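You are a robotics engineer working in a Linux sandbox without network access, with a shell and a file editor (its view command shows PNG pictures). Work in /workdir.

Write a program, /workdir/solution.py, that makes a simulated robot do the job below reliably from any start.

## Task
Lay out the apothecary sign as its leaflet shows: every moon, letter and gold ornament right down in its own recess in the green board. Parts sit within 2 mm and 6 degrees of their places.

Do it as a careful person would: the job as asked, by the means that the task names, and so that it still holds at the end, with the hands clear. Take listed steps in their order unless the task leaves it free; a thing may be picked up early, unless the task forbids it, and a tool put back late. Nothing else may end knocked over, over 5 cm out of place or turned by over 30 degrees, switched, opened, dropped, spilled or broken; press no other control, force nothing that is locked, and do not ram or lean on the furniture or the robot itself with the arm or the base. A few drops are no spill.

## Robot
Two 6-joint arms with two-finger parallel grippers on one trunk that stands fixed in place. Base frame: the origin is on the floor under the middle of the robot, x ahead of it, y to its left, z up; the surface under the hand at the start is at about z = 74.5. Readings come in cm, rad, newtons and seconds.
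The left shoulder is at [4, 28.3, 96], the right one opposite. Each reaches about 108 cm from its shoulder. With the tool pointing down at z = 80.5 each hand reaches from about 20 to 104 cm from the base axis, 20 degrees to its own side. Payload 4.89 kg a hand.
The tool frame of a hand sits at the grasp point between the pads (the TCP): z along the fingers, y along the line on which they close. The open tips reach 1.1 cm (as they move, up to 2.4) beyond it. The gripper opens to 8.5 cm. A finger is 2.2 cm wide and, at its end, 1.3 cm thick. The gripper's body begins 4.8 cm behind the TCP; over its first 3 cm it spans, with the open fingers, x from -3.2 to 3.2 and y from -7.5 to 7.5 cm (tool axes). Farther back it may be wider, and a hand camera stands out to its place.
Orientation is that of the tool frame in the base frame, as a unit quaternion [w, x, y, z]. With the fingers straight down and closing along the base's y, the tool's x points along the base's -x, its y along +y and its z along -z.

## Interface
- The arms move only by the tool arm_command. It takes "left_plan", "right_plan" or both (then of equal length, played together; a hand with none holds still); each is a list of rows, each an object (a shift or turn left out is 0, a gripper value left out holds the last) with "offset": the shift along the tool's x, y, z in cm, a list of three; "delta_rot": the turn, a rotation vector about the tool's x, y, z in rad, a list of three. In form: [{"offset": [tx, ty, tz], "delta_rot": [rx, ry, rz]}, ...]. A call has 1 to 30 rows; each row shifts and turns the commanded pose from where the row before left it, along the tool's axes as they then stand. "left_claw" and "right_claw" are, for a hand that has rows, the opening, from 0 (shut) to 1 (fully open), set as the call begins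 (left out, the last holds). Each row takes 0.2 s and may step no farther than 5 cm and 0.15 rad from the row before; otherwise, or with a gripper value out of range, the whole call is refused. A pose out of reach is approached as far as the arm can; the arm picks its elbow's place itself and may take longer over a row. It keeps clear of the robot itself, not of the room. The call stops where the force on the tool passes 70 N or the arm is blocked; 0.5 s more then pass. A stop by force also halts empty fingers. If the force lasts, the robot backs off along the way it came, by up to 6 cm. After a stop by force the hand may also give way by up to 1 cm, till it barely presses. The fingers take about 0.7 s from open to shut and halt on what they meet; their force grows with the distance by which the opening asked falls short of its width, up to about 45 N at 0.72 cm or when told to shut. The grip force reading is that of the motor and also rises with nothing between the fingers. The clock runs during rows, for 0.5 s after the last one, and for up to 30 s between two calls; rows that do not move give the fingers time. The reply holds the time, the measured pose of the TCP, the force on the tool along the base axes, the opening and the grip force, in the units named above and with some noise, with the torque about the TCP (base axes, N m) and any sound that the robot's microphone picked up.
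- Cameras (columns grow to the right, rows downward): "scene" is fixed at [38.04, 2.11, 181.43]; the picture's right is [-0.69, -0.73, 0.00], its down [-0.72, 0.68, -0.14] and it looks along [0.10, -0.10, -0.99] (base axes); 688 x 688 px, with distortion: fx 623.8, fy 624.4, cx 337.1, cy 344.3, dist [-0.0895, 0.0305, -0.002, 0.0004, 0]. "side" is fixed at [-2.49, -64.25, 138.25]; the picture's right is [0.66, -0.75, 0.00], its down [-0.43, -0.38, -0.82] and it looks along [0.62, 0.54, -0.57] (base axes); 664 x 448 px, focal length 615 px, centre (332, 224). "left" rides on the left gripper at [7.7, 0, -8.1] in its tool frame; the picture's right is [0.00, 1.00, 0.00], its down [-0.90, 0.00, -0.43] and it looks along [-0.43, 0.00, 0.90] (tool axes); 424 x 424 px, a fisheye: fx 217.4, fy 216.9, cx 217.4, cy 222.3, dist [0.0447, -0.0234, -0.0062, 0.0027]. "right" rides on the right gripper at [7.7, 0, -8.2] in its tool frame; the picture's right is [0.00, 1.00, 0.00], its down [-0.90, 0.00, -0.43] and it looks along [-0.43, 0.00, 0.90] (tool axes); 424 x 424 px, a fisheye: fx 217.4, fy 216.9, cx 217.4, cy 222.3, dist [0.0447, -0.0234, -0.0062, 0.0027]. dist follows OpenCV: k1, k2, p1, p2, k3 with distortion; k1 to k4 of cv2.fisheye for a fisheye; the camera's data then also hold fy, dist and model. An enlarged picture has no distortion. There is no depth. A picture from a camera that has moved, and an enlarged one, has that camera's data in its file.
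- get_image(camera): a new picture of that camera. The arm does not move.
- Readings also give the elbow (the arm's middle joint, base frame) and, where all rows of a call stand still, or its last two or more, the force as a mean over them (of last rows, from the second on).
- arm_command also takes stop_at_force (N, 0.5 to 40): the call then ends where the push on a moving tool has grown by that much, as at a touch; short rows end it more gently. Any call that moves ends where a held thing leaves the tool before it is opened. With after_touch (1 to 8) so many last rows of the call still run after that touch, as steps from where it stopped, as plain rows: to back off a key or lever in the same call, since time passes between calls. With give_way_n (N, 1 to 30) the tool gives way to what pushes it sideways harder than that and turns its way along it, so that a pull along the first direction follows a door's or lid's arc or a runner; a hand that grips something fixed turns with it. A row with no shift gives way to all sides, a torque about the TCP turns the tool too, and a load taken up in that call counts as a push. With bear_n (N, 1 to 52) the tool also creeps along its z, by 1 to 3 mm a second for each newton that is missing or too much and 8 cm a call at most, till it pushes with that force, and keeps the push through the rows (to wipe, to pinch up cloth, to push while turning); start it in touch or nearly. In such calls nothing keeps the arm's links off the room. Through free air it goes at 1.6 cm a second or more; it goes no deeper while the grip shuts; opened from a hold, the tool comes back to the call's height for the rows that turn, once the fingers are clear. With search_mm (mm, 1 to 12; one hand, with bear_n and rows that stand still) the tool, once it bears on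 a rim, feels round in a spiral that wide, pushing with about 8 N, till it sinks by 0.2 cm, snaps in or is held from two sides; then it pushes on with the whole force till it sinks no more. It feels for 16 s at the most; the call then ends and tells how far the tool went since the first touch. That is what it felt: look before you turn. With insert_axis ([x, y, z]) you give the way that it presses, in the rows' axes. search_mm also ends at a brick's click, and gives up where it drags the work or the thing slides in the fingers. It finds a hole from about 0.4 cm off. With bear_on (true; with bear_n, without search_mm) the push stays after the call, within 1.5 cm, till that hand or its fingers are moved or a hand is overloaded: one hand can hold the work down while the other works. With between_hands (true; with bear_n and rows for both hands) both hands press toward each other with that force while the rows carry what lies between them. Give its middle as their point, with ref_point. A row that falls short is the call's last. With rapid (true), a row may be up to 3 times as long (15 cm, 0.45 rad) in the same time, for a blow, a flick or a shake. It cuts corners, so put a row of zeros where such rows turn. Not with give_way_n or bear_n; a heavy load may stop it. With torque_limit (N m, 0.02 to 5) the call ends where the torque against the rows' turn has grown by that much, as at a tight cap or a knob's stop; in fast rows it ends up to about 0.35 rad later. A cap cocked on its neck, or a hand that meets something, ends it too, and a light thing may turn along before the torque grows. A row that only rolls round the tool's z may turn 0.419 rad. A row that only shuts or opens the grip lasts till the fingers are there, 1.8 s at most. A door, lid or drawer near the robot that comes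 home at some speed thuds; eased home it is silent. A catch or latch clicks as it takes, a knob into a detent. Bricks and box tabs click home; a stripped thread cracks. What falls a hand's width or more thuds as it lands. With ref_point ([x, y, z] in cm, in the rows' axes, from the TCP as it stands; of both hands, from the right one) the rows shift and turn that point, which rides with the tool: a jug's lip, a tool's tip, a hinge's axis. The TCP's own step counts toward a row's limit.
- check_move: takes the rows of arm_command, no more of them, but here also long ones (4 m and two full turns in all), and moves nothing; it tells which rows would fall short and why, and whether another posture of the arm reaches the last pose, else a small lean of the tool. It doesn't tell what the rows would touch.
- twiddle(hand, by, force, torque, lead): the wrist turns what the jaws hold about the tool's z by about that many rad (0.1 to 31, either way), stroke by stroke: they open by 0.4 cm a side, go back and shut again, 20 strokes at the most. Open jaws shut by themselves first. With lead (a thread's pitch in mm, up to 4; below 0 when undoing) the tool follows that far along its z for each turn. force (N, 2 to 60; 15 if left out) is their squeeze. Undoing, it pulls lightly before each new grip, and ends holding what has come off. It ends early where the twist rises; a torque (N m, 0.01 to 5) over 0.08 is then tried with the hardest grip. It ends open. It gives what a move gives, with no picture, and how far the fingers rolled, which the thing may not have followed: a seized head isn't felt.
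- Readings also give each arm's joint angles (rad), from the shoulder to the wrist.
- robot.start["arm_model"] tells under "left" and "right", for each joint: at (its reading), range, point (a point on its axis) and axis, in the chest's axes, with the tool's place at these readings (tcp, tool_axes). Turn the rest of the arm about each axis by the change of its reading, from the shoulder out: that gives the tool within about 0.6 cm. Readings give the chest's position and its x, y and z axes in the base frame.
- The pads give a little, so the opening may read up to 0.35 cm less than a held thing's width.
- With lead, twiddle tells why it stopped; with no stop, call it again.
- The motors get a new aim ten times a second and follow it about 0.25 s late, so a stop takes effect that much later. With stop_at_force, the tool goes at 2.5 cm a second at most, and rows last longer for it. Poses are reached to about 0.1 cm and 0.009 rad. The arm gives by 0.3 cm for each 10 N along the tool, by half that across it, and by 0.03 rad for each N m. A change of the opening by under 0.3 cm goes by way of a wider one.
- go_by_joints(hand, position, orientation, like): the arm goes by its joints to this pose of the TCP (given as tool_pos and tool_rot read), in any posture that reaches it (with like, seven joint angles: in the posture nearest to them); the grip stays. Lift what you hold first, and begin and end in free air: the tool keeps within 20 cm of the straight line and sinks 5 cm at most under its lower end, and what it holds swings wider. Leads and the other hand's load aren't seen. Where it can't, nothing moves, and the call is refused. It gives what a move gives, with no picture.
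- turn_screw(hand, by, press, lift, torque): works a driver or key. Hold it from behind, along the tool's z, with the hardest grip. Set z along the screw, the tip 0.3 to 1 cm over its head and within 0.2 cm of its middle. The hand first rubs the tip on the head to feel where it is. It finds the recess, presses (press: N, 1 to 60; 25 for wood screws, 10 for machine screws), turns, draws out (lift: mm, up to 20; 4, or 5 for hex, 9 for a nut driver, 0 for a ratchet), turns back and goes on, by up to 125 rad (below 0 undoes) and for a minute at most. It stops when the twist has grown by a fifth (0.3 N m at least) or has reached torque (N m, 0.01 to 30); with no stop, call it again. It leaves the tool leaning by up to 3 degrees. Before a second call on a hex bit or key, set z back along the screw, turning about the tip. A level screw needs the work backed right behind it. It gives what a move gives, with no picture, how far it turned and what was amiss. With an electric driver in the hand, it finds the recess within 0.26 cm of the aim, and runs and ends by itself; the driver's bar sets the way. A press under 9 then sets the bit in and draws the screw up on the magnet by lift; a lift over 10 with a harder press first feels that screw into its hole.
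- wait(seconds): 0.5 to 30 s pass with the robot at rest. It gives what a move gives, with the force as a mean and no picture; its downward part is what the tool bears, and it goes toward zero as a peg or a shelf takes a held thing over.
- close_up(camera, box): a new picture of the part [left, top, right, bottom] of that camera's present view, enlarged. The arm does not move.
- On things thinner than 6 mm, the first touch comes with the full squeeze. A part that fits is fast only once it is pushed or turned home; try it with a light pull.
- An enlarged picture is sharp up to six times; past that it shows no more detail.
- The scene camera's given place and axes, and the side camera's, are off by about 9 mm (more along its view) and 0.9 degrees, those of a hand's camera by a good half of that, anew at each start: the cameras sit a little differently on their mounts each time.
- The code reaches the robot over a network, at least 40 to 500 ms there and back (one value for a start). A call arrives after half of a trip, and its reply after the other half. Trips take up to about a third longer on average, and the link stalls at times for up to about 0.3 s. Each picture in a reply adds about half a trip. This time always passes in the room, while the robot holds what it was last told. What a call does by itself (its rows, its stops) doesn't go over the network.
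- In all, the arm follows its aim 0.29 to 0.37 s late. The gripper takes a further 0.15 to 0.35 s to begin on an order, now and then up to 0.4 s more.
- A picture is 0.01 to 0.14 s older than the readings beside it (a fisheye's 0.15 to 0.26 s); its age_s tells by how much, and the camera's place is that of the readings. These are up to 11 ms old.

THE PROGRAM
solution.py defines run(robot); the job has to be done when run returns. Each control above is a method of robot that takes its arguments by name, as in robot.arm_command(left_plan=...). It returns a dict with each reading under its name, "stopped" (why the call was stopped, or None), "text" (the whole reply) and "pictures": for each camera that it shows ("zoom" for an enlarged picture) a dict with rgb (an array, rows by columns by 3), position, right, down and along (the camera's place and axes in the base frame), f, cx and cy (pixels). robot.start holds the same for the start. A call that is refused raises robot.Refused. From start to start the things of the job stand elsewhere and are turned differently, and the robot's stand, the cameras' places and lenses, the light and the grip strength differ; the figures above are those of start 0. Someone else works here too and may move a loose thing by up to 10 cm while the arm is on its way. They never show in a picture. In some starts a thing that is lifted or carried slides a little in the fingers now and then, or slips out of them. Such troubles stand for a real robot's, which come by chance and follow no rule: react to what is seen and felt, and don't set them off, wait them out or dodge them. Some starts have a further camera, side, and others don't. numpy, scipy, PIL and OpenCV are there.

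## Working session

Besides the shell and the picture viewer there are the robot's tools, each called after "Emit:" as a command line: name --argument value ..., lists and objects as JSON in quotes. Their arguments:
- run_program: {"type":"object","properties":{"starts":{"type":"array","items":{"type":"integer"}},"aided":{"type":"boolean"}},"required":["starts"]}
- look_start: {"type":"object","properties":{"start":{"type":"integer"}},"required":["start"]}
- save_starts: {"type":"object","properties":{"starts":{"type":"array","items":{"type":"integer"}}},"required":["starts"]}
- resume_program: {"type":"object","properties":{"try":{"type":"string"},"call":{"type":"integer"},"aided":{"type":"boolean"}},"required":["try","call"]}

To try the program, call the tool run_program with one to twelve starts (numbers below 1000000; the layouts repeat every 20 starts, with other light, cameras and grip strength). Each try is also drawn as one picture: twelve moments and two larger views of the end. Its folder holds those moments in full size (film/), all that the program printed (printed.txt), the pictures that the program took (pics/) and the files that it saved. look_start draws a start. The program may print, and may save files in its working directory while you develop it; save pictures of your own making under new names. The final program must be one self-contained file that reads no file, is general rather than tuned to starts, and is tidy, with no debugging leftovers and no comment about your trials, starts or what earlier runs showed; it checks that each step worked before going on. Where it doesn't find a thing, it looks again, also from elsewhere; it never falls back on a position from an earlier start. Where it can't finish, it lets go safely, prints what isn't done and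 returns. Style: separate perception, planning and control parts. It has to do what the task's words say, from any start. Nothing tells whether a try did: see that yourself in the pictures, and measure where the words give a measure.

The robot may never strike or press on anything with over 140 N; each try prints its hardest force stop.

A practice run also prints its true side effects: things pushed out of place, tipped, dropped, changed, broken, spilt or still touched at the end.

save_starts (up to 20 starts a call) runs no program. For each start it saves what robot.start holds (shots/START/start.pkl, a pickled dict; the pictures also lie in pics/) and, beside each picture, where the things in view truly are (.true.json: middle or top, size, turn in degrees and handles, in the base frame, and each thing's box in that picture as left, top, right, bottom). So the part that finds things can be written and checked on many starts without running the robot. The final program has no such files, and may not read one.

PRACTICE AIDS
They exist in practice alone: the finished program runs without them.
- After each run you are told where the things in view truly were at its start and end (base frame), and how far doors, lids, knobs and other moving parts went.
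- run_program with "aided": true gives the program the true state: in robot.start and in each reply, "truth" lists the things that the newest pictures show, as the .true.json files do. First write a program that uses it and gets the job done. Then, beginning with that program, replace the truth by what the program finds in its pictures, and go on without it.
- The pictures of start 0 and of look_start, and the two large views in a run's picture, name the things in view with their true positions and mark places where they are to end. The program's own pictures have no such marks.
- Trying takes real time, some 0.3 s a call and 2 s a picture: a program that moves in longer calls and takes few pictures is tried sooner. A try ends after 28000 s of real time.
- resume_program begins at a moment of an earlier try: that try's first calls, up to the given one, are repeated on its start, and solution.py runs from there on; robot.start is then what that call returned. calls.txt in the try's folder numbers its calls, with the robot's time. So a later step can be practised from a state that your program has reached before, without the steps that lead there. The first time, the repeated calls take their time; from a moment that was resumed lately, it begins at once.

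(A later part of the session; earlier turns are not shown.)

```bash
cd /workdir; cat src/40_plan.py
```

```text
# ======================================================================================
# Planning. A hand's frame is at its grasp point, with z up the fingers, y along the line
# on which they close, and the camera on the side of -x.
# ======================================================================================

SHOULDERS = {"left": np.array([4, 28.3]), "right": np.array([4, -28.3])}
REACH = 92  # of a wrist, from the middle of its range
RANGE_MIDDLES = {"left": np.array([4, 42, 94]), "right": np.array([4, -42, 94])}
WRIST, WRIST_OFFSET = np.array([0, 0, 24]), 10  # its place, and its distance from the joint before
TWIST_LIMIT = 2.8  # of a hand's yaw from the direction of its arm
LEAN_LIMIT = 1.23
FULL_OPENING = 8.5
PAD_WIDTH, FINGER_THICKNESS = 2.2, 1.3
APPROACH_GAP = 0.4  # the least by which the fingers open wider than a part to take it
RELEASE_GAP = 0.32  # and by how much to leave it in its recess
SET_DOWN_GAP = 0.8  # or on the table
LOOK_HEIGHT = 10.0  # of the grasp point over the table, to look and to travel empty
SEARCH_HEIGHT = 24.0  # to look widely
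CARRY_HEIGHT = 2.9  # of a carried part's underside over the table
SET_ASIDE_COST = 4.0
SLIGHT_TILT = 0.17  # up to which a part is handled as a level one
# Height of the fingertips over a part's underside, how deep they take it into its recess,
# the hand's lean and the cost. Held high, it lets the fingertips' taper pass a close
# neighbour; a leaning hand gets it away from the leaflet, but only to set it aside.
LEVEL_STYLES = ((0.55, 0.38, 0, 0), (0.78, 0.25, 0, 1), (0.6, 0, 0.3, 0.5), (0.6, 0, -0.3, 0.5))
RIGHTING_STYLES = tuple((0.5 + 0.6 * abs(lean), 0, lean, 0)
                        for lean in (0, 0.3, -0.3, 0.6, -0.6, 0.95, -0.95))


@dataclass
class Table:
    """What is known of the things on the table."""
    board: np.ndarray
    leaflet: np.ndarray = None
    loose: list = field(default_factory=list)
    filled: list = field(default_factory=list)
    brushed: set = field(default_factory=set)
    extent: np.ndarray = None  # a polygon that is surely on the table

    @property
    def height(self):
        return self.board[2, 3] - BOARD_THICKNESS

    @property
    def empty(self):
        return [seat for seat in SEATS if seat not in self.filled]

    @property
    def parts(self):
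        return self.loose + [Part(seat.shape, self.board @ seat.pose) for seat in self.filled]

    def over_board(self, points, by=0):
        """Which of these points lie over the board, this far inside its outline."""
        return distance_to(BOARD_OUTLINE, carry(inverse(self.board), points)[:, :2]) < -by

    def on_board(self, part):
        return self.over_board(part.outline(), 0.2).any()

    def support(self, part):
        """The height of the table or of the board's top if a part lies level on it, else None."""
        z = self.board[2, 3] if self.on_board(part) else self.height
        leans = tilt_of(part.pose) > 0.07 or any(
            other.shape is not part.shape and part.overlaps(other) for other in self.loose)
        return z if abs(part.pose[2, 3] - z) < 0.17 and not leans else None

    def lies_flat(self, part):
        """Whether a part rests on the table itself."""
        return self.support(part) == self.height

    def stance(self, part):
        """The pose by which to take a part, without a tilt too slight to be sure of."""
        if tilt_of(part.pose) > SLIGHT_TILT:
            return part.pose
        return levelled(part.pose, self.support(part))

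    def protrusion(self, seat, part):
        """By how much a part, as seen, stands too high in this seat; endless if not in it."""
        miss = inverse(self.board @ seat.pose) @ part.pose
        laps = 2 * np.pi / part.shape.period if part.shape.period else 0
        if (part.shape is not seat.shape or apart(miss, np.eye(4)) > 0.4 or abs(miss[2, 3]) > 0.5
                or abs(wrap(laps * yaw_of(miss))) > 0.15 * laps or tilt_of(miss) > 0.4):
            return np.inf
        return carry(miss, part.shape.outline)[:, 2].max()

    def unexplained(self, readings, part):
        """Those readings of a part that cannot be of another known one, nor in the table."""
        return [seen for seen in readings if seen.body()[:, 2].min() > self.height - 0.5
                and not any(other.holds(carry(seen.pose, seen.shape.centre))
                            for other in self.parts if other is not part)]

    def note_fingers(self, pose, opening):
        """Keep in mind the seated parts that fingers at this pose may have brushed."""
        self.brushed.update(seat for seat in self.filled if clearance(
            pose, opening, Part(seat.shape, self.board @ seat.pose).brim()) < 0.2)

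    def note(self, sightings):
        """Take sightings of parts on the table into what is known; gives the known parts."""
        wanted, noted = [seat.shape for seat in self.empty], []
        for seen in sort_out([part for part in sightings if self.lies_flat(part)], wanted, 0.72):
            twins = [part for part in self.loose if part.shape is seen.shape]
            known = min((part for part in twins if part not in noted), default=None,
                        key=lambda part: apart(part.pose, seen.pose))
            if known is None or (apart(known.pose, seen.pose) > 12
                                 and len(twins) < wanted.count(seen.shape)):
                self.loose.append(known := seen)
            known.adopt(seen)
            noted.append(known)
        return noted

    def leaflet_points(self):
        if self.leaflet is None:
            return np.zeros((0, 3))
        face = np.meshgrid(np.linspace(-0.5, 0.5, 43) * LEAFLET_WIDTH,
                           np.linspace(0, LEAFLET_HEIGHT, 30))
        return carry(self.leaflet @ LEAFLET_FACE, np.stack(face, -1).reshape(-1, 2))

    def low_points(self, without):
        """Points on the top edges of the board and of all parts but one."""
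        points = [part.brim() for part in self.parts if part is not without]
        points.append(carry(self.board, trace_loops([BOARD_OUTLINE], 0.25)[0]))
        points.append(carry(self.board, at_height(trace_loops(BEADING, 0.25)[0], BEADING_HEIGHT)))
        return np.concatenate(points)

    def ground_points(self, spot, half):
        """Points on the table and on the board's top, in a square about a pose."""
        marks = np.arange(-half, half, 0.5)
        grid = np.stack(np.meshgrid(marks, marks), -1).reshape(-1, 2) + spot[:2, 3]
        return np.c_[grid, self.height + BOARD_THICKNESS * self.over_board(grid)]


def tip_depth(opening):
    """How far the fingertips reach past the grasp point; they swing on a linkage."""
    return np.sqrt(5.715 ** 2 - (opening / 2 - 0.49) ** 2) - 3.27


def hand_blocks(opening, load):
    """The hand as blocks that rise without end: x from, x to, |y| from, |y| to, lowest z."""
    pad, half, tip = PAD_WIDTH / 2, opening / 2, -tip_depth(opening)
    blocks = [[-pad, pad, half, half + 1.1, tip],  # fingertips
              [-pad, pad, half, half + FINGER_THICKNESS, tip + 0.3],  # fingers
              [-1.9, 1.9, half, half + 4, tip + 3],  # linkage
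              [-3.2, 3.2, 0, min(half + 5, 7.5), 4.8],  # body
              [-10.5, 0, 0, 3, 6],  # camera
              [-6, 6, 0, 6, 12]]  # wrist
    return np.array(blocks + [[-load, load, 0, load, tip - 1]] * (load > 0))


def hand_corners(opening):
    blocks = [*hand_blocks(opening, 0), [-11.5, 11.5, 0, 11.5, WRIST[2]]]  # with the arm's end
    return np.array([(x, side * y, z) for x0, x1, _, y, z in blocks
                     for x in (x0, x1) for side in (1, -1)])


def clearance(pose, opening, points, load=0):
    """The least level gap between these points and the hand, as it comes down to this pose
    with a load of this radius."""
    x, y, z = carry(inverse(pose), points).T[:, :, None]
    x0, x1, y0, y1, lowest = hand_blocks(opening, load).T
    dx, dy = np.maximum(x0 - x, x - x1), np.maximum(y0 - abs(y), abs(y) - y1)
    gaps = np.hypot(np.maximum(dx, 0), np.maximum(dy, 0)) + np.minimum(np.maximum(dx, dy), 0)
    return float(gaps[z > lowest - 0.08].min(initial=10))


def bearing(side, pose):
    x, y = pose[:2, 3] - SHOULDERS[side]
    return np.arctan2(y, x)


def twist(side, pose):
    return wrap(yaw_of(pose) - bearing(side, pose))


def stretch(side, pose):
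    return float(np.linalg.norm(carry(pose, WRIST) - RANGE_MIDDLES[side]))


def nearer_side(pose):
    return "left" if pose[1, 3] > 0 else "right"


def reaches(side, pose):
    """Whether a hand can take this pose. As it leans outward, the joint before its wrist sinks."""
    inward, _, up = (level(0, 0, 0, -bearing(side, pose @ rigid(WRIST))) @ pose)[:3, 2]
    joint_height = WRIST[2] * up + WRIST_OFFSET * min(inward, 0) / np.hypot(inward, up)
    return (stretch(side, pose) < REACH and abs(twist(side, pose)) < TWIST_LIMIT
            and joint_height > 7.5)


@dataclass(eq=False)
class Grasp:
    pose: np.ndarray  # the hand in the part's frame
    width: float
    depth: float  # to which the part can be taken into its recess; 0 if not at all
    merit: float


def pad_contact(x, y, middle, half):
    """Where two pads of this half width touch an outline: the lower and upper y, the lever
    with which they resist a turn of the part, and the x at which they bear."""
    between = abs(x - middle) < half
    x, y = x[between], y[between]
    lower, upper = x[y < y.min() + 0.025], x[y > y.max() - 0.025]
    lever = min(lower.max() - upper.min(), upper.max() - lower.min())
    bearing_at = (max(lower.min(), upper.min()) + min(lower.max(), upper.max())) / 2
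    return y.min(), y.max(), lever, bearing_at


@lru_cache(None)
def grasps_of(shape, styles=LEVEL_STYLES):
    """The grasps by a part's edges in which it stays as it lay, also if the aim is a little off."""
    points = trace_loops([shape.outline], 0.02)[0]
    grasps = []
    for yaw in np.radians(np.arange(0, 180, 2 if shape.period else 10)):
        back = level(0, 0, 0, -yaw)
        x, y, _ = carry(back, points).T
        balance = carry(back, shape.centre)[0]
        for middle in 0.15 * (np.round(balance / 0.15) + np.arange(-8, 9)):
            narrow, true, wide = (pad_contact(x, y, middle, PAD_WIDTH / 2 + error)
                                  for error in (-0.2, 0, 0.2))
            low, high, _, bearing_at = true
            slope = (wide[1] - wide[0] - narrow[1] + narrow[0]) / 0.4
            merit = (min(narrow[2], wide[2], 0.9) - 0.5 * slope
                     - 0.25 * abs(bearing_at - balance) - 0.15 * abs(middle - bearing_at))
            if merit < -0.15 or high - low > 7:
                continue
            for (tips, depth, lean, cost), flip in product(styles, (0, np.pi)):
                pose = (inverse(back) @ level(middle, (low + high) / 2, tips, flip)
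                        @ rigid((-0.7 * lean * abs(lean), 0, 0), (0, lean, 0))
                        @ rigid((0, 0, tip_depth(high - low))))
                grasps.append(Grasp(pose, high - low, depth if merit > 0.15 else 0, merit - cost))
    return sorted(grasps, key=lambda grasp: -grasp.merit)


def pinches_of(part):
    """The grasps from above across the two faces of a part that stands about on its side."""
    shape, up = part.shape, part.pose[2, :3]
    width = (shape.height + shape.top) / 2
    for yaw, aside, bite in product((0, np.pi), (0, 0.8, -0.8), (0.8, 1.3)):
        frame = (rigid(shape.centre, (0, 0, np.arctan2(up[1], up[0])))
                 @ rigid(turn=(0, np.pi / 2, 0)) @ level(0, 0, 0, yaw + np.pi / 2))
        x, _, z = carry(inverse(frame), trace_loops([shape.outline], 0.1)[0]).T
        top = z[abs(x - aside) < PAD_WIDTH / 3].max(initial=-np.inf)
        if top > -np.inf:
            yield Grasp(frame @ rigid((aside, 0, top - bite + tip_depth(width))), width, 0,
                        0.4 * bite - 0.3 * abs(aside))


def laying(shape, held, opening):
    """The pose in which to set a held part on the plane z = 0: as nearly face up as the hand
    can lean without touching first, and a little deeper than the part can go."""
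    toward = level(0, 0, 0, np.arctan2(held[1, 2], held[0, 2]))
    leans = np.linspace(0, min(tilt_of(held), LEAN_LIMIT), 23)
    ups = carry(toward, np.c_[np.sin(leans), 0 * leans, np.cos(leans)])
    part_low = (carry(held, shape.body) @ ups.T).min(0)
    hand_low = (hand_corners(opening + SET_DOWN_GAP) @ ups.T).min(0) - 0.12
    best = np.argmax(leans * (hand_low > part_low - 0.1))
    pose = rigid(turn=-leans[best] * toward[:3, 1]) @ held
    pose[:3, 3] = 0, 0, pose[2, 3] - min(part_low[best] + 0.3, hand_low[best])
    return level(0, 0, 0, -yaw_of(pose)) @ pose


def overbalance(shape, pose):
    """The angle by which a part, let go in this pose, is past the point of falling face up."""
    uphill = np.arctan2(pose[2, 1], pose[2, 0])
    lever = ((shape.centre[:2] - shape.outline) @ [np.cos(uphill), np.sin(uphill)]).max()
    return np.arctan2(lever, shape.height / 2) - tilt_of(pose)


def righting_grasps(part):
    """The grasps of a part that lies aslant, on its side or face down, rated also by how far
    toward face up they let it be set down. From face down that takes two goes."""
    shape, grasps = part.shape, []
    by_edges = grasps_of(shape, RIGHTING_STYLES)
    from_below = [replace(grasp, pose=shape.mirror @ grasp.pose @ np.diag([1, -1, 1, 1]))
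                  for grasp in by_edges]
    for grasp in [*by_edges, *from_below, *pinches_of(part)]:
        lean = tilt_of(part.pose @ grasp.pose)
        if lean < 0.75:
            margin = overbalance(shape, laying(shape, inverse(grasp.pose), grasp.width))
            if margin > -0.75:
                merit = grasp.merit - lean ** 2 + 3 * min(margin - 0.3, 0)
                grasps.append(replace(grasp, merit=merit))
    return sorted(grasps, key=lambda grasp: -grasp.merit)


class Room:
    """Rates poses of a hand near one spot by the room that is left around it. A leaning hand
    sweeps wider than an upright one; what is not over the floor is left out."""

    def __init__(self, table, spot, without, leaning=False, floor=0):
        def within(points, radius):
            return points[np.linalg.norm(points[:, :2] - spot[:2, 3], axis=1) < radius]

        reach = 14 if leaning else 8
        low = np.concatenate([table.low_points(without), table.ground_points(spot, reach - 2)])
        self.low = within(low[low[:, 2] > floor], reach)
        self.leaflet = within(table.leaflet_points(), 2 * reach)

    def gap(self, pose, opening):
        return min(clearance(pose, opening, self.low), clearance(pose, opening, self.leaflet) - 0.7)

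    def cost(self, side, pose, opening):
        gap = self.gap(pose, opening) if reaches(side, pose) else 0
        if gap < 0.03:
            return np.inf
        return (2 * max(0.6 - gap, 0) + 0.1 * max(1.5 - gap, 0) + 0.02 * twist(side, pose) ** 2
                + 0.01 * stretch(side, pose))


@dataclass
class Plan:
    side: str
    grasp: Grasp
    opening: float  # with which to come down on the part
    place: np.ndarray  # the part's pose in the board's frame; None if it has to be set aside
    score: float


def plan_transfer(table, part, seat, tried):
    """The best way to take a part up and, in the same grasp if there is one, to its seat.
    Grasps like those that have been tried in vain count for less."""
    tumbled = tilt_of(part.pose) > SLIGHT_TILT
    grasps = righting_grasps(part) if tumbled else grasps_of(part.shape)
    at_part = Room(table, part.pose, part, leaning=tumbled)
    at_seat = Room(table, table.board @ seat.pose, part)
    turns = np.arange(0, 2 * np.pi - 0.01, part.shape.period or np.pi / 6)
    places = [seat.pose @ level(0, 0, 0, turn) for turn in turns]
    best = None
    for grasp, side in product(grasps, SHOULDERS):
        if best and grasp.merit - (0 if grasp.depth else SET_ASIDE_COST) < best.score:
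            continue
        pose, opening = part.pose @ grasp.pose, grasp.width + APPROACH_GAP
        alike = np.cos([yaw_of(grasp.pose) - yaw_of(other.pose) for other in tried])
        score = grasp.merit - np.sum(0.3 * alike ** 20 + 0.1 * (alike + 1))
        score -= at_part.cost(side, pose, opening)
        if score <= (best.score if best else -np.inf):
            continue
        released = raised(table.board, RECESS_DEPTH - grasp.depth)
        costs = [at_seat.cost(side, released @ place @ grasp.pose, grasp.width + RELEASE_GAP)
                 if grasp.depth else np.inf for place in places]
        score -= min(*costs, SET_ASIDE_COST)
        if best is None or score > best.score:
            opening += np.clip(at_part.gap(pose, opening) - 0.2, 0, 1.2 if tumbled else 0.6)
            place = places[np.argmin(costs)] if min(costs) < SET_ASIDE_COST else None
            best = Plan(side, grasp, opening, place, score)
    return best


def free_spot(table, part, seat, side, held, opening):
    """A hand's pose in which to set a held part on the open table: if it comes to lie level,
    in reach of the hand nearer to its seat, and turned as far toward that as this hand allows."""
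    taken = np.concatenate([table.low_points(part), table.leaflet_points() - [7, 0, 0]])
    (x0, y0), (x1, y1) = table.extent.min(0), table.extent.max(0)
    spots = np.stack(np.meshgrid(np.arange(x0, x1), np.arange(y0, y1)), -1).reshape(-1, 2)
    spots = spots[~table.over_board(spots)]
    laid = laying(part.shape, held, opening)
    hand = laid @ inverse(held)
    roll = 3 * tilt_of(laid)  # how far it may go as it falls flat
    room = np.minimum(cKDTree(taken[:, :2]).query(spots)[0] - part.shape.radius,
                      -distance_to(table.extent, spots) - 1 - roll).clip(max=2.5 + roll)
    middle = RANGE_MIDDLES[side if roll > 0.3 else nearer_side(table.board @ seat.pose)]
    beyond = np.linalg.norm(spots - middle[:2], axis=1) > REACH - 4
    order = np.argsort(0.04 * np.linalg.norm(spots - part.pose[:2, 3], axis=1) - room + 5 * beyond)
    turns = np.arange(-6, 6) * np.pi / 6
    for spot in spots[order[room[order] > 0.3]]:
        there = Room(table, level(*spot, 0, 0), part, leaning=True, floor=table.height)
        poses = [level(*spot, table.height, yaw_of(table.board) + turn) @ hand for turn in turns]
        costs = np.array([there.cost(side, pose, opening + SET_DOWN_GAP) for pose in poses])
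        if costs.min() < 1.2:
            return poses[np.argmin(costs + 0.2 * abs(turns) * (tilt_of(laid) < 0.1))]
    return None


def plan_drag(table, part):
    """A short level shift that takes a part away from what hems it in."""
    body = part.body()
    footprint = hull_of(body[:, :2])
    points = np.concatenate([table.low_points(part), table.leaflet_points() - [3, 0, 0]])
    points = points[(points[:, 2] > body[:, 2].min() + 0.3)
                    & (np.linalg.norm(points - part.pose[:3, 3], axis=1) < 12), :2]

    def room(shift):
        beyond = max(distance_to(table.extent, part.pose[:2, 3] + shift), 0)
        return distance_to(footprint + shift, points).min(initial=2.5) - beyond

    shift = max(circle(2.5), key=lambda shift: sum(room(shift * step / 4) for step in range(1, 5)))
    return at_height(shift, 0)


def between(side, start, goal, pace):
    """Poses in even steps to the goal, turning the way that keeps the twist within limits."""
    shift = goal[:3, 3] - start[:3, 3]
    turn = twist(side, goal) - twist(side, start) + wrap(bearing(side, goal) - bearing(side, start))
    tilt0, tilt1 = (turn_of(inverse(levelled(pose)) @ pose) for pose in (start, goal))
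    angle = abs(turn) + np.linalg.norm(tilt1 - tilt0)
    count = int(np.ceil(max(np.linalg.norm(shift) / pace, angle / 0.14, 1)))
    return [level(*(start[:3, 3] + share * shift), yaw_of(start) + share * turn)
            @ rigid(turn=tilt0 + share * (tilt1 - tilt0))
            for share in np.arange(1, count + 1) / count]


def route(table, side, start, goal, opening, load):
    """Stops on the way to a goal: straight there, or by a detour in front of the leaflet."""
    points, ways = table.leaflet_points(), []
    for back in (0, 4, 8, 14, 22):
        shift = rigid((-back, 0, 0))
        stops = [shift @ start, shift @ goal, goal] if back else [goal]
        poses = [pose for a, b in zip([start] + stops, stops) for pose in between(side, a, b, 2)]
        gaps = np.array([clearance(pose, opening, points, load) for pose in poses])
        ways.append((np.sum(np.maximum(2.5 - gaps, 0) ** 3) + 0.2 * back, stops))
        if gaps.min() > 2.5:
            break
    return min(ways, key=lambda way: way[0])[1]


def first_clear(table, side, poses, opening, load=0):
    """The first of these poses that is in reach and well clear of the leaflet, else the best."""
    points = table.leaflet_points()
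    return max(poses, key=lambda pose: (reaches(side, pose),
                                        min(clearance(pose, opening, points, load), 2)))


def ring_about(table, side, spot):
    """The poses that are free from which to see a spot from above and from several sides."""
    points = table.leaflet_points()
    poses = [level(*spot[:2, 3], table.height + LOOK_HEIGHT, bearing(side, spot) + turn)
             @ rigid((ahead, 0, 0))
             for turn, ahead in ((-1.6, -9), (-0.8, -9), (0, -9), (0, 5), (0.8, -9), (1.6, -9))]
    return [pose for pose in poses
            if reaches(side, pose) and clearance(pose, FULL_OPENING, points) > 2]


def vantage(table, side, spot, height):
    """A pose from which to look down on a spot, drawn back as far as need be."""
    pose = level(*spot[:2, 3], table.height + height, bearing(side, spot))
    return first_clear(table, side, [pose @ rigid((-back, 0, 0)) for back in range(0, 30, 2)],
                       FULL_OPENING)
```

```bash
cd /workdir; cat src/50_control.py; cat dev/gather.py dev/rl.py dev/t27.py
```

```text
# ======================================================================================
# Control
# ======================================================================================

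FLIP = rigid(turn=(0, np.pi, 0))  # from a hand's frame to its tool frame, and back
ROWS_PER_CALL = 30
POSE_SCATTER = 0.035  # with which the arm reaches a commanded pose


class Camera:
    def __init__(self, robot, name):
        self.robot, self.name = robot, name
        self.lens = robot.start["pictures"][name]
        self.error = np.eye(4)

    def whole(self):
        return View(self.robot.get_image(camera=self.name)["pictures"][self.name], self.error)

    def close_up(self, spot, radius, reported=None):
        """An enlarged view of a level disc; the whole view if the disc is out of it."""
        pose = (camera_pose(self.lens) if reported is None else reported) @ self.error
        pixels = to_pixels(self.lens, carry(inverse(pose), spot + at_height(circle(radius), 0)))
        size = np.array(self.lens["rgb"].shape[1::-1])
        low, high = np.clip(pixels.min(0), 0, size), np.clip(pixels.max(0) + 1, 0, size)
        if (high - low).min() < 20:
            return self.whole()
        reply = self.robot.close_up(camera=self.name, box=[int(edge) for edge in (*low, *high)])
        return View(reply["pictures"]["zoom"], self.error)


class Hand:
    """One arm. Rows are relative to the commanded pose, which is followed here as the aim."""

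    def __init__(self, robot, side):
        self.robot, self.side, self.reply = robot, side, robot.start
        self.bias = np.zeros(3)  # what the readings lack to agree with the pictures' data
        self.camera = Camera(robot, side)
        self.mount = inverse(self.pose) @ camera_pose(self.camera.lens)
        self.aim, self.aim_variance = self.pose, 0.2 ** 2

    def reading(self, name):
        return self.reply[f"{self.side}_{name}"]

    @property
    def pose(self):
        w, x, y, z = self.reading("tool_rot")
        turn = Rotation.from_quat([x, y, z, w]).as_rotvec()
        return rigid(self.reading("tool_pos") + self.bias, turn) @ FLIP

    @property
    def opening(self):
        return float(self.reading("gripper_width"))

    @property
    def force(self):
        return np.array(self.reply.get(f"{self.side}_mean force", self.reading("ft_force")))

    def pose_in(self, view):
        """The pose as a picture's data give it, which is finer than the readings."""
        return view.reported @ inverse(self.mount)

    def learn_mount(self, poses, views):
        """Tell the camera's place from the readings' bias, by views at several turns."""
        cameras = [view.reported for view in views]
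        terms = np.concatenate([np.c_[camera[:3, :3], -np.eye(3, 2)] for camera in cameras])
        gaps = np.concatenate([pose[:3, 3] - camera[:3, 3] for pose, camera in zip(poses, cameras)])
        solution = np.linalg.lstsq(terms, gaps, rcond=None)[0]
        turns = [(inverse(camera) @ pose)[:3, :3] for pose, camera in zip(poses, cameras)]
        self.mount = inverse(rigid(solution[:3], Rotation.from_matrix(turns).mean().as_rotvec()))
        self.bias[:2] += solution[3:]
        self.aim = rigid((*solution[3:], 0)) @ self.aim

    def look(self, spot, radius):
        return self.camera.close_up(np.asarray(spot), radius, self.pose @ self.mount)

    def look_past(self, spot, radius, held=np.zeros((0, 3))):
        """A view without what the gripper, and points of a held part in its frame, hide."""
        view = self.look(spot, radius)
        wide = self.opening / 2 + FINGER_THICKNESS + 0.3
        corners = np.array([(-1.4, wide, -2.7), (1.4, wide, -2.7), (-2.2, wide + 3, 1),
                            (-3.5, 7.5, 4.8), (3.5, 7.5, 4.8)])
        hiding = np.concatenate([corners, corners * [1, -1, 1], held])
        view.ignore(carry(self.pose_in(view), hiding))
        return view

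    def command(self, rows, opening=None, **options):
        if opening is not None:
            options[f"{self.side}_claw"] = float(np.clip(opening / FULL_OPENING, 0, 1))
        self.reply = self.robot.arm_command(**{f"{self.side}_plan": rows}, **options)
        return not self.reply["stopped"]

    def follow(self, poses, opening=None, **options):
        """Go through these poses. True if nothing stopped the hand; it is at rest either way."""
        steps = [inverse(a @ FLIP) @ b @ FLIP for a, b in zip([self.aim] + poses, poses)]
        rows = [{"offset": step[:3, 3].tolist(), "delta_rot": turn_of(step).tolist()}
                for step in steps]
        if all(self.command(rows[first:first + ROWS_PER_CALL], opening, **options)
               for first in range(0, len(rows), ROWS_PER_CALL)):
            return True
        self.reply = self.robot.wait(seconds=0.6)
        return False

    def move(self, *stops, pace=4.0, opening=None):
        """Go through free air, coming to rest at each stop. True if the hand got there."""
        poses = []
        for start, stop in zip((self.aim,) + stops, stops):
            poses += between(self.side, start, stop, pace) + [stop] * 2
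        free = self.follow(poses, opening)
        miss = inverse(stops[-1]) @ self.pose
        if not free or np.linalg.norm(miss[:3, 3]) > 0.5 or np.linalg.norm(turn_of(miss)) > 0.03:
            self.aim, self.aim_variance = self.pose, 0.1 ** 2
            return False
        self.aim_variance += (0.002 * apart(self.aim, stops[-1])) ** 2 + 0.01 ** 2
        trust = self.aim_variance / (self.aim_variance + POSE_SCATTER ** 2)
        self.aim = stops[-1] @ rigid(trust * miss[:3, 3], 0.25 * turn_of(miss))
        self.aim_variance *= 1 - trust
        return True

    def advance(self, goal, force, pace):
        """Go straight to a pose nearby, or till something resists. True if nothing did."""
        way = (goal - self.aim)[:3, 3]
        poses = between(self.side, self.aim, goal, pace) + [goal] * 3
        free = self.follow(poses, stop_at_force=force)
        short = 0 if free else (goal - self.pose)[:3, 3] @ way / (way @ way + 1e-9)
        self.aim = rigid(-short * way) @ goal
        return free

    def lower(self, z, force, pace):
        return self.advance(lifted_to(self.aim, z), force, pace)

    def wipe(self, shift, force):
        """Go sideways while pressing down with this force."""
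        poses = between(self.side, self.aim, rigid(shift) @ self.aim, 0.25)
        self.follow([self.aim] * 4 + poses, bear_n=force)
        self.aim, self.aim_variance = self.pose, 0.2 ** 2

    def rise(self, z):
        """Go straight up, if the hand is below this height. True if it got there."""
        return self.aim[2, 3] > z - 0.1 or self.move(lifted_to(self.aim, z), pace=1.5)

    def retreat(self, z):
        """Draw the fingers back along their length, then go up to this height."""
        back = self.aim @ rigid((0, 0, 2.5))
        self.move(back, lifted_to(back, max(z, back[2, 3])), pace=1.5)

    def grip(self, opening):
        self.command([{}] * 6, opening)

# ---- lets parts go over the board while moving, and records the views of how they land
_LIMIT=900
def _true(shape,near):
    k=shape.name.lower()
    names={'crescent':'crescent moon','thin crescent':'thin crescent moon','thick crescent':'thick crescent moon'}
    c=[x for x in _S.get('truth') or [] if x['name']==names.get(k,k) or x['name']=='sign '+k]
    return min(c,key=lambda x:np.linalg.norm(np.array(x['centre'][:2])-near)) if c else None
def _fling(j,seat,part,rng):
    t=j.table; part.pose=t.stance(part); plan=plan_transfer(t,part,seat,[])
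    if plan is None or not j.pick(part,seat,plan): return None
    h=j.hold; hand=h.hand
    for _ in range(99):
        s=SEATS[rng.integers(3,14)]; xy=(t.board@s.pose)[:2,3]+rng.normal(0,.7,2); a=rng.uniform(0,6.3); d=np.array([np.cos(a),np.sin(a),0])
        goal=h.hand_for(level(*xy,0,rng.uniform(0,6.3)),t.height+CARRY_HEIGHT+.3)@rigid(turn=(rng.normal(0,.2),rng.normal(0,.1),0))
        if reaches(hand.side,goal) and abs(twist(hand.side,goal))<2.2 and clearance(goal,8,t.leaflet_points(),4)>6: break
    if j.convey(rigid(-2.5*d)@goal):
        hand.move(rigid(4*d)@raised(goal,1),pace=1.7,opening=h.grasp.width+.5)
        j.hold=None; hand.retreat(t.height+LOOK_HEIGHT)
    j.park(); j.scene.whole(); x=_true(part.shape,xy)
    return x
def _do(j):
    j.sight_board(); j.calibrate_cameras(); j.survey(); t=j.table
    rng=np.random.default_rng(int(abs(t.board[0,3]*1e4))%99991)
    for i in rng.choice([0,6,8,9,10],2,replace=False): j.fill(SEATS[i])
    for i,n in CASES:
        seat=SEATS[i]; part=None if seat in t.filled else j.part_for(seat)
        if part is None or not j.locate(j.nearer_hand(part.pose),part,vantage(t,nearer_side(part.pose),part.pose,LOOK_HEIGHT)): continue
        for k in range(n):
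            x=_fling(j,seat,part,rng)
            if x is None: _log('NO FLING'); break
            c=np.array(x['centre'])
            if x['tilt']%180<3 and not part.shape.handed and False: continue
            part.pose=level(*c[:2],t.height,0); ok=j.examine(part,c+[*rng.normal(0,.3,2),0])
            x=_true(part.shape,c[:2]) or x
            good=ok and np.linalg.norm(carry(part.pose,[0,0,.65])-x['centre'])<.5
            _log('SAMPLE',{'shape':part.shape.name,'truth':x,'good':bool(good),'board':t.board.round(4).tolist(),'others':[(p.shape.name,p.pose.round(3).tolist()) for p in t.parts if p is not part]})
            if not good: t.loose.remove(part); break
            if tilt_of(part.pose)>SLIGHT_TILT:
                _loc=Job.locate; Job.locate=lambda *a:True; j.attempt(seat,part,[]); Job.locate=_loc
                if not j.locate(j.nearer_hand(part.pose),part,vantage(t,nearer_side(part.pose),part.pose,LOOK_HEIGHT)) or not t.lies_flat(part): break
Job.do=_do
# run log access: pictures by call number
from t5 import *
import re,sol
np.set_printoptions(suppress=True,precision=2,linewidth=200)
class Run:
    def __init__(s,name):
        s.dir='runs/'+name
        calls=[int(l.split()[0]) for l in open(s.dir+'/calls.txt') if 'close_up' in l or 'get_image' in l]
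        pics=sorted([f for f in glob.glob(s.dir+'/pics/*.png') if '/000_' not in f],key=lambda f:int(f.split('/')[-1].split('_')[0]))
        s.pic=dict(zip(calls,pics)); s.lines=[l.rstrip() for l in open(s.dir+'/printed.txt') if l.startswith('[')]
    def view(s,n,err=np.eye(4)): return View(load(s.pic[n]),err)
def P(t):
    m=re.search(r'\((\S+) (\S+) (\S+) y(\S+) t(\S+)\)',t); x,y,z,a,_=map(float,m.groups()); return level(x,y,z,np.radians(a))
def pp(T): return '(%.2f %.2f %.2f y%.1f t%.1f)'%(*T[:3,3],np.degrees(yaw_of(T)),np.degrees(tilt_of(T)))
BY={s.name:s for s in SHAPES}

def cams(run):
    out={}
    for l in run.lines:
        m=re.match(r'\[\d+\] CAM (\w+) (\[\[.*?\]\]) (\[\[.*\]\])',l)
        if m: out[m.group(1)]=np.array(eval(m.group(2)))
    return out
def measures(run,key=''):
    C=cams(run)
    for l in run.lines:
        m=re.match(r'\[(\d+)\]   measure (left|right) (.*?) \(',l)
        if m and key in l:
            n=int(m.group(1)); yield n,BY[m.group(3)],P(l),[run.view(k,C[m.group(2)]) for k in (n-2,n)]
# reruns every EXAMINE of the given runs
from rl import *
for name in sys.argv[1:]:
    name,_,only=name.partition(':')
    r=Run(name); C=cams(r)
    for k,l in enumerate(r.lines):
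        m=re.match(r'\[(\d+)\]   tumbled (.*?) (\d) \[(.*?)\]',l)
        if not m or only and m.group(1) not in only.split(','): continue
        n,sh,c,spot=int(m.group(1)),BY[m.group(2)],int(m.group(3)),np.array(m.group(4).split(),float)
        side='left' if spot[1]>0 else 'right'
        views=[r.view(x,C[side]) for x in sorted(x for x in r.pic if x<=n)[-c:]]
        t0=time.time(); rs=sorted(find_tumbled(views,sh,spot),key=lambda p:-p.likeness)
        tr=[x for x in r.lines[k:k+6] if 'TRUTH' in x][:1]
        print(name,n,sh.name,'%.0fs'%(time.time()-t0),tr and tr[0].split('found')[0][-40:])
        for p in rs[:4]: print('    ',pp(p.pose@rigid((0,0,.65))),'%.2f'%p.likeness,['%.2f'%likeness(v,sh,p.pose) for v in views if v.squareness(p.pose)>SQUARE_ENOUGH])
```

```bash
cd /workdir; cat src/60_job.py
```

```text
# ======================================================================================
# The job
# ======================================================================================

TABLE_GUESS = 74.5
PARKING = {"left": level(28, 55, 100, 0), "right": level(28, -55, 100, 0)}
SQUEEZE = 0.85  # by which the opening asked falls short of a part's width
ATTEMPTS = 10  # at one seat in one round
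# Turn, pitch, roll and height of the hand for the views that calibrate its camera.
CALIBRATION_VIEWS = [(0, 0, 0, 15), (1.9, 0, 0, 8), (0.7, 0.35, 0, 10), (0, -0.4, 0, 12),
                     (-0.7, 0, 0.3, 11), (-1.9, 0, 0, 8)]
# Where a hand that carries a part may stand to see its recess, from where it is over that.
RECESS_VIEWS = [(5.5, 0, 0), (4.5, 0, 1), (3.5, 0, 2), (2, 0, 3), (0, 0, 4)]
# Where, in the hand's frame, to feel for a recess when the rim gives no hint.
PROBES = 0.09 * np.array([(1, 0, 0), (-1, 0, 0), (0, 1, 0), (0, -1, 0), (0, 0, 0)])


class Stuck(Exception):
    """The job cannot go on."""


@dataclass
class Hold:
    """A part between the fingers."""
    hand: Hand
    part: Part
    seat: Seat
    grasp: Grasp
    pose: np.ndarray  # of the part in the hand's frame

    @property
    def kept(self):
        return self.hand.opening > self.grasp.width - 0.5

    def body(self):
        """Points that span the part, in the hand's frame."""
        return carry(self.pose, 1.1 * self.part.shape.body)

    def hand_for(self, pose, z):
        """The hand's pose that puts the part over this pose with its underside at this height."""
        return levelled(pose, z) @ inverse(self.pose)


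class Job:
    def __init__(self, robot):
        self.scene = Camera(robot, "scene")
        self.hands = {side: Hand(robot, side) for side in PARKING}
        self.table = Table(level(62, 0, TABLE_GUESS + BOARD_THICKNESS, -np.pi / 2))
        self.first_view = None  # of the scene, before anything was touched
        self.hold = None

    # ---- Getting about -----------------------------------------------------------------

    def go(self, hand, goal, opening=None):
        """Go to a pose round the leaflet, rising before anything else."""
        load = self.hold.part.shape.radius if self.hold and self.hold.hand is hand else 0
        if not hand.rise(min(goal[2, 3], self.table.height + LOOK_HEIGHT)):
            return False
        stops = route(self.table, hand.side, hand.aim, goal, max(hand.opening, opening or 0), load)
        return hand.move(*stops, pace=2.5 if load else 4.0, opening=opening)

    def park(self, but=None):
        for hand in self.hands.values():
            if hand is not but and apart(hand.aim, PARKING[hand.side]) > 2:
                self.go(hand, PARKING[hand.side])

    def travel(self, hand, goal, opening=FULL_OPENING):
        """Take an empty hand to a pose, with the other one out of the way."""
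        self.park(but=hand)
        return self.go(hand, goal, opening)

    def nearer_hand(self, pose):
        return self.hands[nearer_side(pose)]

    # ---- Finding the board and the leaflet, and calibrating the cameras ------------------

    def sight_board(self):
        """Find the board roughly, with the scene camera or else with a hand's."""
        table = self.table
        self.park()
        middle = level(60, 0, table.board[2, 3], 0)
        whole = self.scene.whole()
        self.first_view = self.first_view or whole
        board = find_board(whole, middle, 45, table.empty)
        leaflet = find_leaflet(whole, table.height)
        table.leaflet = table.leaflet if leaflet is None else leaflet
        for hand in self.hands.values():
            if board is None:
                self.travel(hand, level(52, 0, 108, 0), opening=1)
                board = find_board(hand.look_past(middle[:3, 3], 35), middle, 45, table.empty)
        if board is None:
            raise Stuck("the board is not to be seen")
        table.board = levelled(board, middle[2, 3])

    def calibrate_hand(self, hand):
        """Find how a hand's camera sits; gives the board's pose as that camera sees it."""
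        for _ in range(3):
            board, views, poses = self.table.board, [], []
            for turn, pitch, roll, height in CALIBRATION_VIEWS:
                pose = level(*board[:2, 3], board[2, 3] + height, bearing(hand.side, board) + turn)
                self.travel(hand, pose @ rigid(turn=(roll, pitch, 0)), opening=1)
                views.append(hand.look_past(board[:3, 3], height / 2 + 9))
                poses.append(hand.pose)
            hand.learn_mount(poses, views)
            seen = find_board(views[0], board, 28, self.table.empty)
            if seen is not None:
                error, board, worst = calibrate(views, seen, self.table.empty)
                if worst < 0.06:
                    hand.camera.error = error
                    return board
            self.sight_board()
        raise Stuck(f"the {hand.side} hand's camera cannot be calibrated")

    def calibrate_cameras(self):
        table = self.table
        boards = [self.calibrate_hand(hand) for hand in self.hands.values()]
        table.board = levelled(boards[-1], np.mean([board[2, 3] for board in boards]))
        for hand, board in zip(self.hands.values(), boards):  # make both agree on its height
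            camera = raised(hand.mount @ hand.camera.error, table.board[2, 3] - board[2, 3])
            hand.camera.error = inverse(hand.mount) @ camera
        self.park()
        view = self.scene.close_up(table.board[:3, 3], 22)
        seen = find_board(view, table.board, 24, table.empty)
        if seen is not None and apart(seen, table.board) < 4:
            seen = align([view], seen, BoardEdges(table.empty), FREE, 0.4).pose
            self.scene.error = inverse(view.reported) @ table.board @ inverse(seen) @ view.pose

    # ---- Finding the parts -------------------------------------------------------------

    def survey(self):
        """Find the board, the leaflet and the parts on the table with the scene camera."""
        table, found = self.table, []
        self.sight_board()
        for x, y in product((45, 79), (-45, -15, 15, 45)):
            view = self.scene.close_up(np.array([x, y, table.height + 1]), 26)
            found += find_parts(view, level(x, y, table.height, 0), 17)
        table.loose = [part for part in table.loose if not table.lies_flat(part)]
        table.loose = sort_out([*table.loose, *filter(table.lies_flat, found)],
                               [seat.shape for seat in table.empty])
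        known = [part.outline() for part in table.loose] + [carry(table.board, BOARD_OUTLINE)]
        known += [] if table.extent is None else [at_height(table.extent, 0)]
        table.extent = hull_of(np.concatenate(known)[:, :2])

    def measure(self, hand, part):
        """Update the height and tilt of a part that is about where it is thought to be, by close
        views from where the hand is and from a step aside. True if it is there."""
        table, spot, radius = self.table, part.pose[:3, 3] + [0, 0, 1], part.shape.radius + 2
        first = hand.look(spot, radius)
        steps = [(8, 0, 0), (3, 8, 0), (3, -8, 0), (-3, 8, 0), (-7, 0, 0)]
        poses = [hand.aim @ rigid(step) for step in steps]
        self.travel(hand, first_clear(table, hand.side, poses, FULL_OPENING))
        sunk = table.on_board(part) and part.pose[2, 3] < table.board[2, 3] - RECESS_DEPTH / 2
        seen = triangulate([first, hand.look(spot, radius)],
                           part.shape.sunk if sunk else part.shape, part.pose, 0.5)
        if seen.likeness > 0.62:
            part.adopt(seen)
        return seen.likeness > 0.62

    def examine(self, part, spot):
        """Look from all round for a part in any posture at a spot. True if it is there."""
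        table, views = self.table, []
        spot = level(*spot[:2], table.height + 1.3 + table.over_board(spot[None])[0], 0)
        hand = self.nearer_hand(spot)
        for pose in ring_about(table, hand.side, spot):
            self.travel(hand, pose)
            views.append(hand.look(spot[:3, 3], part.shape.radius + 4))
        readings = find_tumbled(views, part.shape, spot[:3, 3]) if len(views) > 1 else []
        seen = sort_out(table.unexplained(readings, part), [part.shape], 0.35)
        if seen:
            part.adopt(seen[0])
        return bool(seen)

    def search(self, part):
        """Look for a part that has come to lie on other things or has tumbled over, at the
        spots that the scene camera suggests. True if it is found; its pose is then new."""
        table = self.table
        self.park()
        around = level(*part.pose[:2, 3], table.board[2, 3] + 0.3, 0)
        found = find_parts(self.scene.close_up(around[:3, 3], 22), around, 14, [part.shape])
        twins = [other for other in table.parts if other.shape is part.shape and other is not part]
        found = [seen for seen in found if all(apart(seen.pose, twin.pose) > 1 for twin in twins)]
        spots = [seen.pose[:3, 3] for seen in sort_out(found, [part.shape])]
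        whole = self.scene.whole()
        for other in table.parts:
            if other is not part:
                whole.ignore(carry(other.pose, other.shape.body * [1.1, 1.1, 1]))
        changes = find_changes(whole, self.first_view, around, part.shape.gold)
        changes = [spot for spot in changes if distance_to(table.extent, spot[:2]) < 15]
        spots += sorted(changes, key=lambda spot: np.linalg.norm(spot - around[:3, 3]))[:4]
        return any(self.examine(part, spot) for spot in spots)

    def scan(self, hand, pose, around, half):
        """Look from a pose at a square of the table; gives the parts that lie flat there."""
        table = self.table
        self.travel(hand, pose)
        view = hand.look(np.r_[around[:2, 3], table.height + 1], half + 3)
        return table.note(find_parts(view, level(*around[:2, 3], table.height, 0), half))

    def locate(self, hand, part, near_view):
        """Look for a part where it should be, then ever more widely; forget it if it is gone."""
        table = self.table
        if table.lies_flat(part):
            found = part in self.scan(hand, near_view, part.pose, 5)
        else:
            self.travel(hand, near_view)
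            found = self.measure(hand, part) or self.examine(part, part.pose[:3, 3])
        if not found:
            far_view = vantage(table, hand.side, part.pose, SEARCH_HEIGHT)
            found = part in self.scan(hand, far_view, part.pose, 14) or self.search(part)
        if not found:
            table.loose.remove(part)
        return found

    def sweep_table(self, shape):
        """Search the whole table with the hand cameras till a part of this shape is known."""
        table = self.table
        for y, x in product((0, 24, 48, -24, -48), (52, 74)):
            around = level(x, y, table.height, 0)
            hand = self.nearer_hand(around)
            seen = self.scan(hand, vantage(table, hand.side, around, SEARCH_HEIGHT), around, 14)
            if any(part.shape is shape for part in seen):
                return
        if self.search(part := Part(shape, table.board)):
            table.loose.append(part)

    def part_for(self, seat):
        """A loose part for this seat: one that lies on the board, else the nearest."""
        table = self.table
        for search in (lambda: None, self.survey, lambda: self.sweep_table(seat.shape)):
            search()
            parts = [part for part in table.loose if part.shape is seat.shape]
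            if parts:
                return min(parts, key=lambda part: (not table.on_board(part),
                                                    apart(part.pose, table.board @ seat.pose)))
        return None

    # ---- Handling a part ---------------------------------------------------------------

    def touch(self, hand, part):
        """Set the shut fingertips lightly on a part; gives how much higher it is than thought."""
        table = self.table
        top = part.body()[:, 2].max() + tip_depth(0)
        middle = carry(part.pose, [0, 0, part.shape.height / 2])
        poses = [level(*middle[:2], top, yaw_of(hand.aim) + turn) for turn in (0, 1.6, -1.6, 3.1)]
        pose = first_clear(table, hand.side, poses, 0)
        if not (self.travel(hand, lifted_to(pose, max(table.height + LOOK_HEIGHT, top + 3)), 0)
                and hand.move(raised(pose, 0.8), pace=2)):
            return np.inf
        hand.lower(top - 0.15 - 0.7 * part.shape.radius * np.sin(tilt_of(part.pose)), 6, pace=0.12)
        return hand.pose[2, 3] - top

    def drag(self, hand, part):
        """Slide a part that cannot be grasped into more room, under the fingertips."""
        if self.touch(hand, part) < 1:
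            shift = plan_drag(self.table, part)
            hand.wipe(shift, 4)
            part.pose = rigid(shift) @ part.pose
        hand.rise(self.table.height + LOOK_HEIGHT)

    def pick(self, part, seat, plan):
        """Close the fingers on a part. True if they hold it."""
        hand, grasp = self.hands[plan.side], plan.grasp
        pose = part.pose @ grasp.pose
        above = pose @ rigid((0, 0, 1.5 + 2 * tilt_of(pose)))
        self.table.note_fingers(pose, plan.opening)
        if (self.travel(hand, lifted_to(above, self.table.height + LOOK_HEIGHT), plan.opening)
                and hand.move(above, pace=2) and hand.advance(pose, 4, pace=0.25)):
            hand.grip(grasp.width - SQUEEZE)
            held = inverse(hand.pose) @ part.pose
            held = rigid((0, -(held @ grasp.pose)[1, 3], 0)) @ held  # the pads centre it
            if abs(hand.opening - grasp.width) < 0.45:
                self.hold = Hold(hand, part, seat, grasp, held)
                return True
            hand.grip(max(plan.opening, hand.opening + RELEASE_GAP))
        hand.retreat(self.table.height + LOOK_HEIGHT)
        return False

    def let_go(self, gap):
        """Open and rise, leaving the part where the hand was."""
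        hold, self.hold = self.hold, None
        hand = hold.hand
        hand.grip(max(hand.opening, hold.grasp.width) + gap)
        hold.part.pose = levelled(hand.pose @ hold.pose, self.table.height)
        self.table.note_fingers(hand.pose, hand.opening)
        hand.retreat(self.table.height + LOOK_HEIGHT)

    def convey(self, goal):
        """Lift the held part and take the hand to a pose. False if the part is lost."""
        hold = self.hold
        hand, start = hold.hand, hold.hand.pose
        for _ in range(2):
            if hold.kept and not self.go(hand, goal):
                hand.grip(hold.grasp.width - SQUEEZE)
            else:
                break
        if hold.kept:
            return True
        self.let_go(RELEASE_GAP)
        back = (start - hand.pose)[:3, 3] * [1, 1, 0]  # a loss is noticed some way further on
        hold.part.pose = rigid(back * 8 / max(np.linalg.norm(back), 8)) @ hold.part.pose
        return False

    def put_down(self, goal=None):
        """Set the held part on the open table, by this pose of the hand or where there is room."""
        table, hold = self.table, self.hold
        hand = hold.hand
        if goal is None:
            goal = free_spot(table, hold.part, hold.seat, hand.side, hold.pose, hold.grasp.width)
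        if goal is None:
            goal = raised(hold.part.pose @ inverse(hold.pose), -0.3)
        hanging = hand.pose[2, 3] - carry(hand.pose, hold.body())[:, 2].min()
        z = max(goal[2, 3], table.height + hanging) + CARRY_HEIGHT + 1.5 * tilt_of(goal)
        if self.convey(lifted_to(goal, z)):
            hand.lower(goal[2, 3], 3, pace=0.2)
            self.let_go(SET_DOWN_GAP)

    def sight_recess(self, seat):
        """Measure the board afresh, close by this seat. False if it is no longer there."""
        table, hold = self.table, self.hold
        view = hold.hand.look_past((table.board @ seat.pose)[:3, 3], 6, hold.body())
        fit = align([view], table.board, BoardEdges(table.empty), LEVEL, 0.6)
        if fit.quality > 0.55:
            table.board = fit.pose
        return fit.quality > 0.55

    def check_hold(self):
        """Measure how the part lies in the hand. False if it has slid too far to trust that."""
        hold = self.hold
        hand, shape = hold.hand, hold.part.shape
        view = hand.look((hand.pose @ hold.pose)[:3, 3] + [0, 0, 0.8], shape.radius + 1)
        expected = hand.pose_in(view) @ hold.pose
        seen = track(hold.part, view, expected)
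        if seen is None:
            return False
        slide = inverse(expected) @ seen
        slide = slide if shape.period else rigid(slide[:3, 3])
        hold.pose = hold.pose @ slide
        return apart(slide, np.eye(4)) < 0.2 and abs(yaw_of(slide)) < 0.1

    def insert(self, place):
        """From over its recess, feel the held part into it. True if it went in."""
        table, hold = self.table, self.hold
        hand, nudge = hold.hand, np.zeros(3)

        def sinks(rim, depth):
            free = hand.lower(rim - depth, 12, pace=0.08) and hand.force[2] < 2
            return hand.pose[2, 3] < rim - (0.05 if free else 0.3)

        for probe in PROBES:
            if not (self.check_hold() and hold.kept):
                break
            entry = rigid(nudge) @ hold.hand_for(table.board @ place, table.board[2, 3])
            hand.move(lifted_to(entry, hand.aim[2, 3]), raised(entry, 0.25), pace=0.6)
            if sinks(entry[2, 3], 0.2) and sinks(entry[2, 3], hold.grasp.depth):
                return hold.kept
            push = hand.force * [1, 1, 0]
            strength = np.linalg.norm(push)
            nudge = nudge + 0.06 * push / strength if strength > 0.7 else entry[:3, :3] @ probe
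            hand.rise(entry[2, 3] + 0.5)
        return False

    def deliver(self, place):
        """Take the held part to its seat. True if it was let go in the recess."""
        table, hold = self.table, self.hold
        seat = hold.seat
        source = raised(hold.hand.pose, -0.3) if table.lies_flat(hold.part) else None
        hover = hold.hand_for(table.board @ place, table.height + CARRY_HEIGHT)
        sights = [hover @ rigid(offset) for offset in RECESS_VIEWS]
        if not self.convey(first_clear(table, hold.hand.side, sights, hold.grasp.width,
                                       seat.shape.radius)):
            return False
        if not self.sight_recess(seat):
            self.put_down(source)
            self.survey()
            return False
        if not self.convey(hold.hand_for(table.board @ place, table.height + CARRY_HEIGHT)):
            return False
        if not self.insert(place):
            self.put_down()
            return False
        self.let_go(RELEASE_GAP)
        hold.part.pose = table.board @ place
        return True

    # ---- The whole ---------------------------------------------------------------------

    def accept(self, hand, seat, part):
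        """Count the seat as filled if this part, as just measured, is down in it. Where the
        pictures leave a doubt, as they do with gold, the fingers feel how high it stands."""
        table = self.table
        protrusion = table.protrusion(seat, part)
        down = protrusion < 0.22 and not part.shape.gold
        if not down and protrusion < np.inf:
            down = self.touch(hand, Part(seat.shape, table.board @ seat.pose)) < 0.11
            hand.rise(table.height + LOOK_HEIGHT)
        if down:
            table.loose.remove(part)
            table.filled.append(seat)
        return down

    def attempt(self, seat, part, tried):
        """One go at getting a part into its seat, or else to where it is easier to take."""
        table = self.table
        plan = plan_transfer(table, part, seat, tried) if table.lies_flat(part) else None
        hand = self.hands[plan.side] if plan else self.nearer_hand(part.pose)
        views = [vantage(table, hand.side, part.pose, LOOK_HEIGHT)]
        if plan:
            views.insert(0, levelled(part.pose @ plan.grasp.pose, table.height + LOOK_HEIGHT))
        found = self.locate(hand, part, first_clear(table, hand.side, views, FULL_OPENING))
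        if not found or self.accept(hand, seat, part):
            return
        lies_level = table.support(part) is not None
        part.pose = table.stance(part)
        plan = plan_transfer(table, part, seat, tried)
        if plan is None:
            return self.drag(hand, part)
        hand = self.hands[plan.side]
        if not self.pick(part, seat, plan):
            tried.append(plan.grasp)
            if len(tried) % 2 == 0:
                self.drag(hand, part)
        elif plan.place is None or not lies_level:
            self.put_down()
            tried += [plan.grasp] * (not lies_level)
        elif not (self.deliver(plan.place) and self.measure(hand, part)
                  and self.accept(hand, seat, part)):
            tried.append(plan.grasp)

    def fill(self, seat):
        """Get a part into this seat, trying afresh after each mishap."""
        tried = []
        for _ in range(ATTEMPTS):
            part = None if seat in self.table.filled else self.part_for(seat)
            if part is None:
                return
            self.attempt(seat, part, tried)

    def review(self):
        """Look over the sign with the hands away; a seat in doubt counts as empty again."""
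        table = self.table
        self.sight_board()
        view = self.scene.close_up(table.board[:3, 3], 19)
        table.board = align([view], table.board, BoardEdges(table.empty, True), LEVEL, 0.6).pose
        for seat in list(table.filled):
            pose = table.board @ seat.pose
            seen = inspect(view, seat.shape.sunk, pose, 0.3)
            if seat in table.brushed or seen.likeness < 0.45 or apart(seen.pose, pose) > 0.3:
                table.filled.remove(seat)
                table.loose.append(Part(seat.shape, pose))
        table.brushed.clear()

    def do(self):
        self.sight_board()
        self.calibrate_cameras()
        self.survey()
        for rounds_left in (2, 1, 0):
            for seat in self.table.empty:
                self.fill(seat)
            if rounds_left:
                self.review()
            if not self.table.empty:
                return

    def withdraw(self):
        """Set down anything that is still held, and take the hands away."""
        if self.hold:
            self.put_down()
        self.park()


def run(robot):
    job = Job(robot)
    for stage in (job.do, job.withdraw):
        try:
            stage()
        except (Stuck, robot.Refused) as trouble:
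            print(f"Stopped: {trouble}")
    for seat in job.table.empty:
        print(f"Not done: the {seat.shape.name} is not in its recess.")
    if not job.table.empty:
        print("The sign is laid out.")
```

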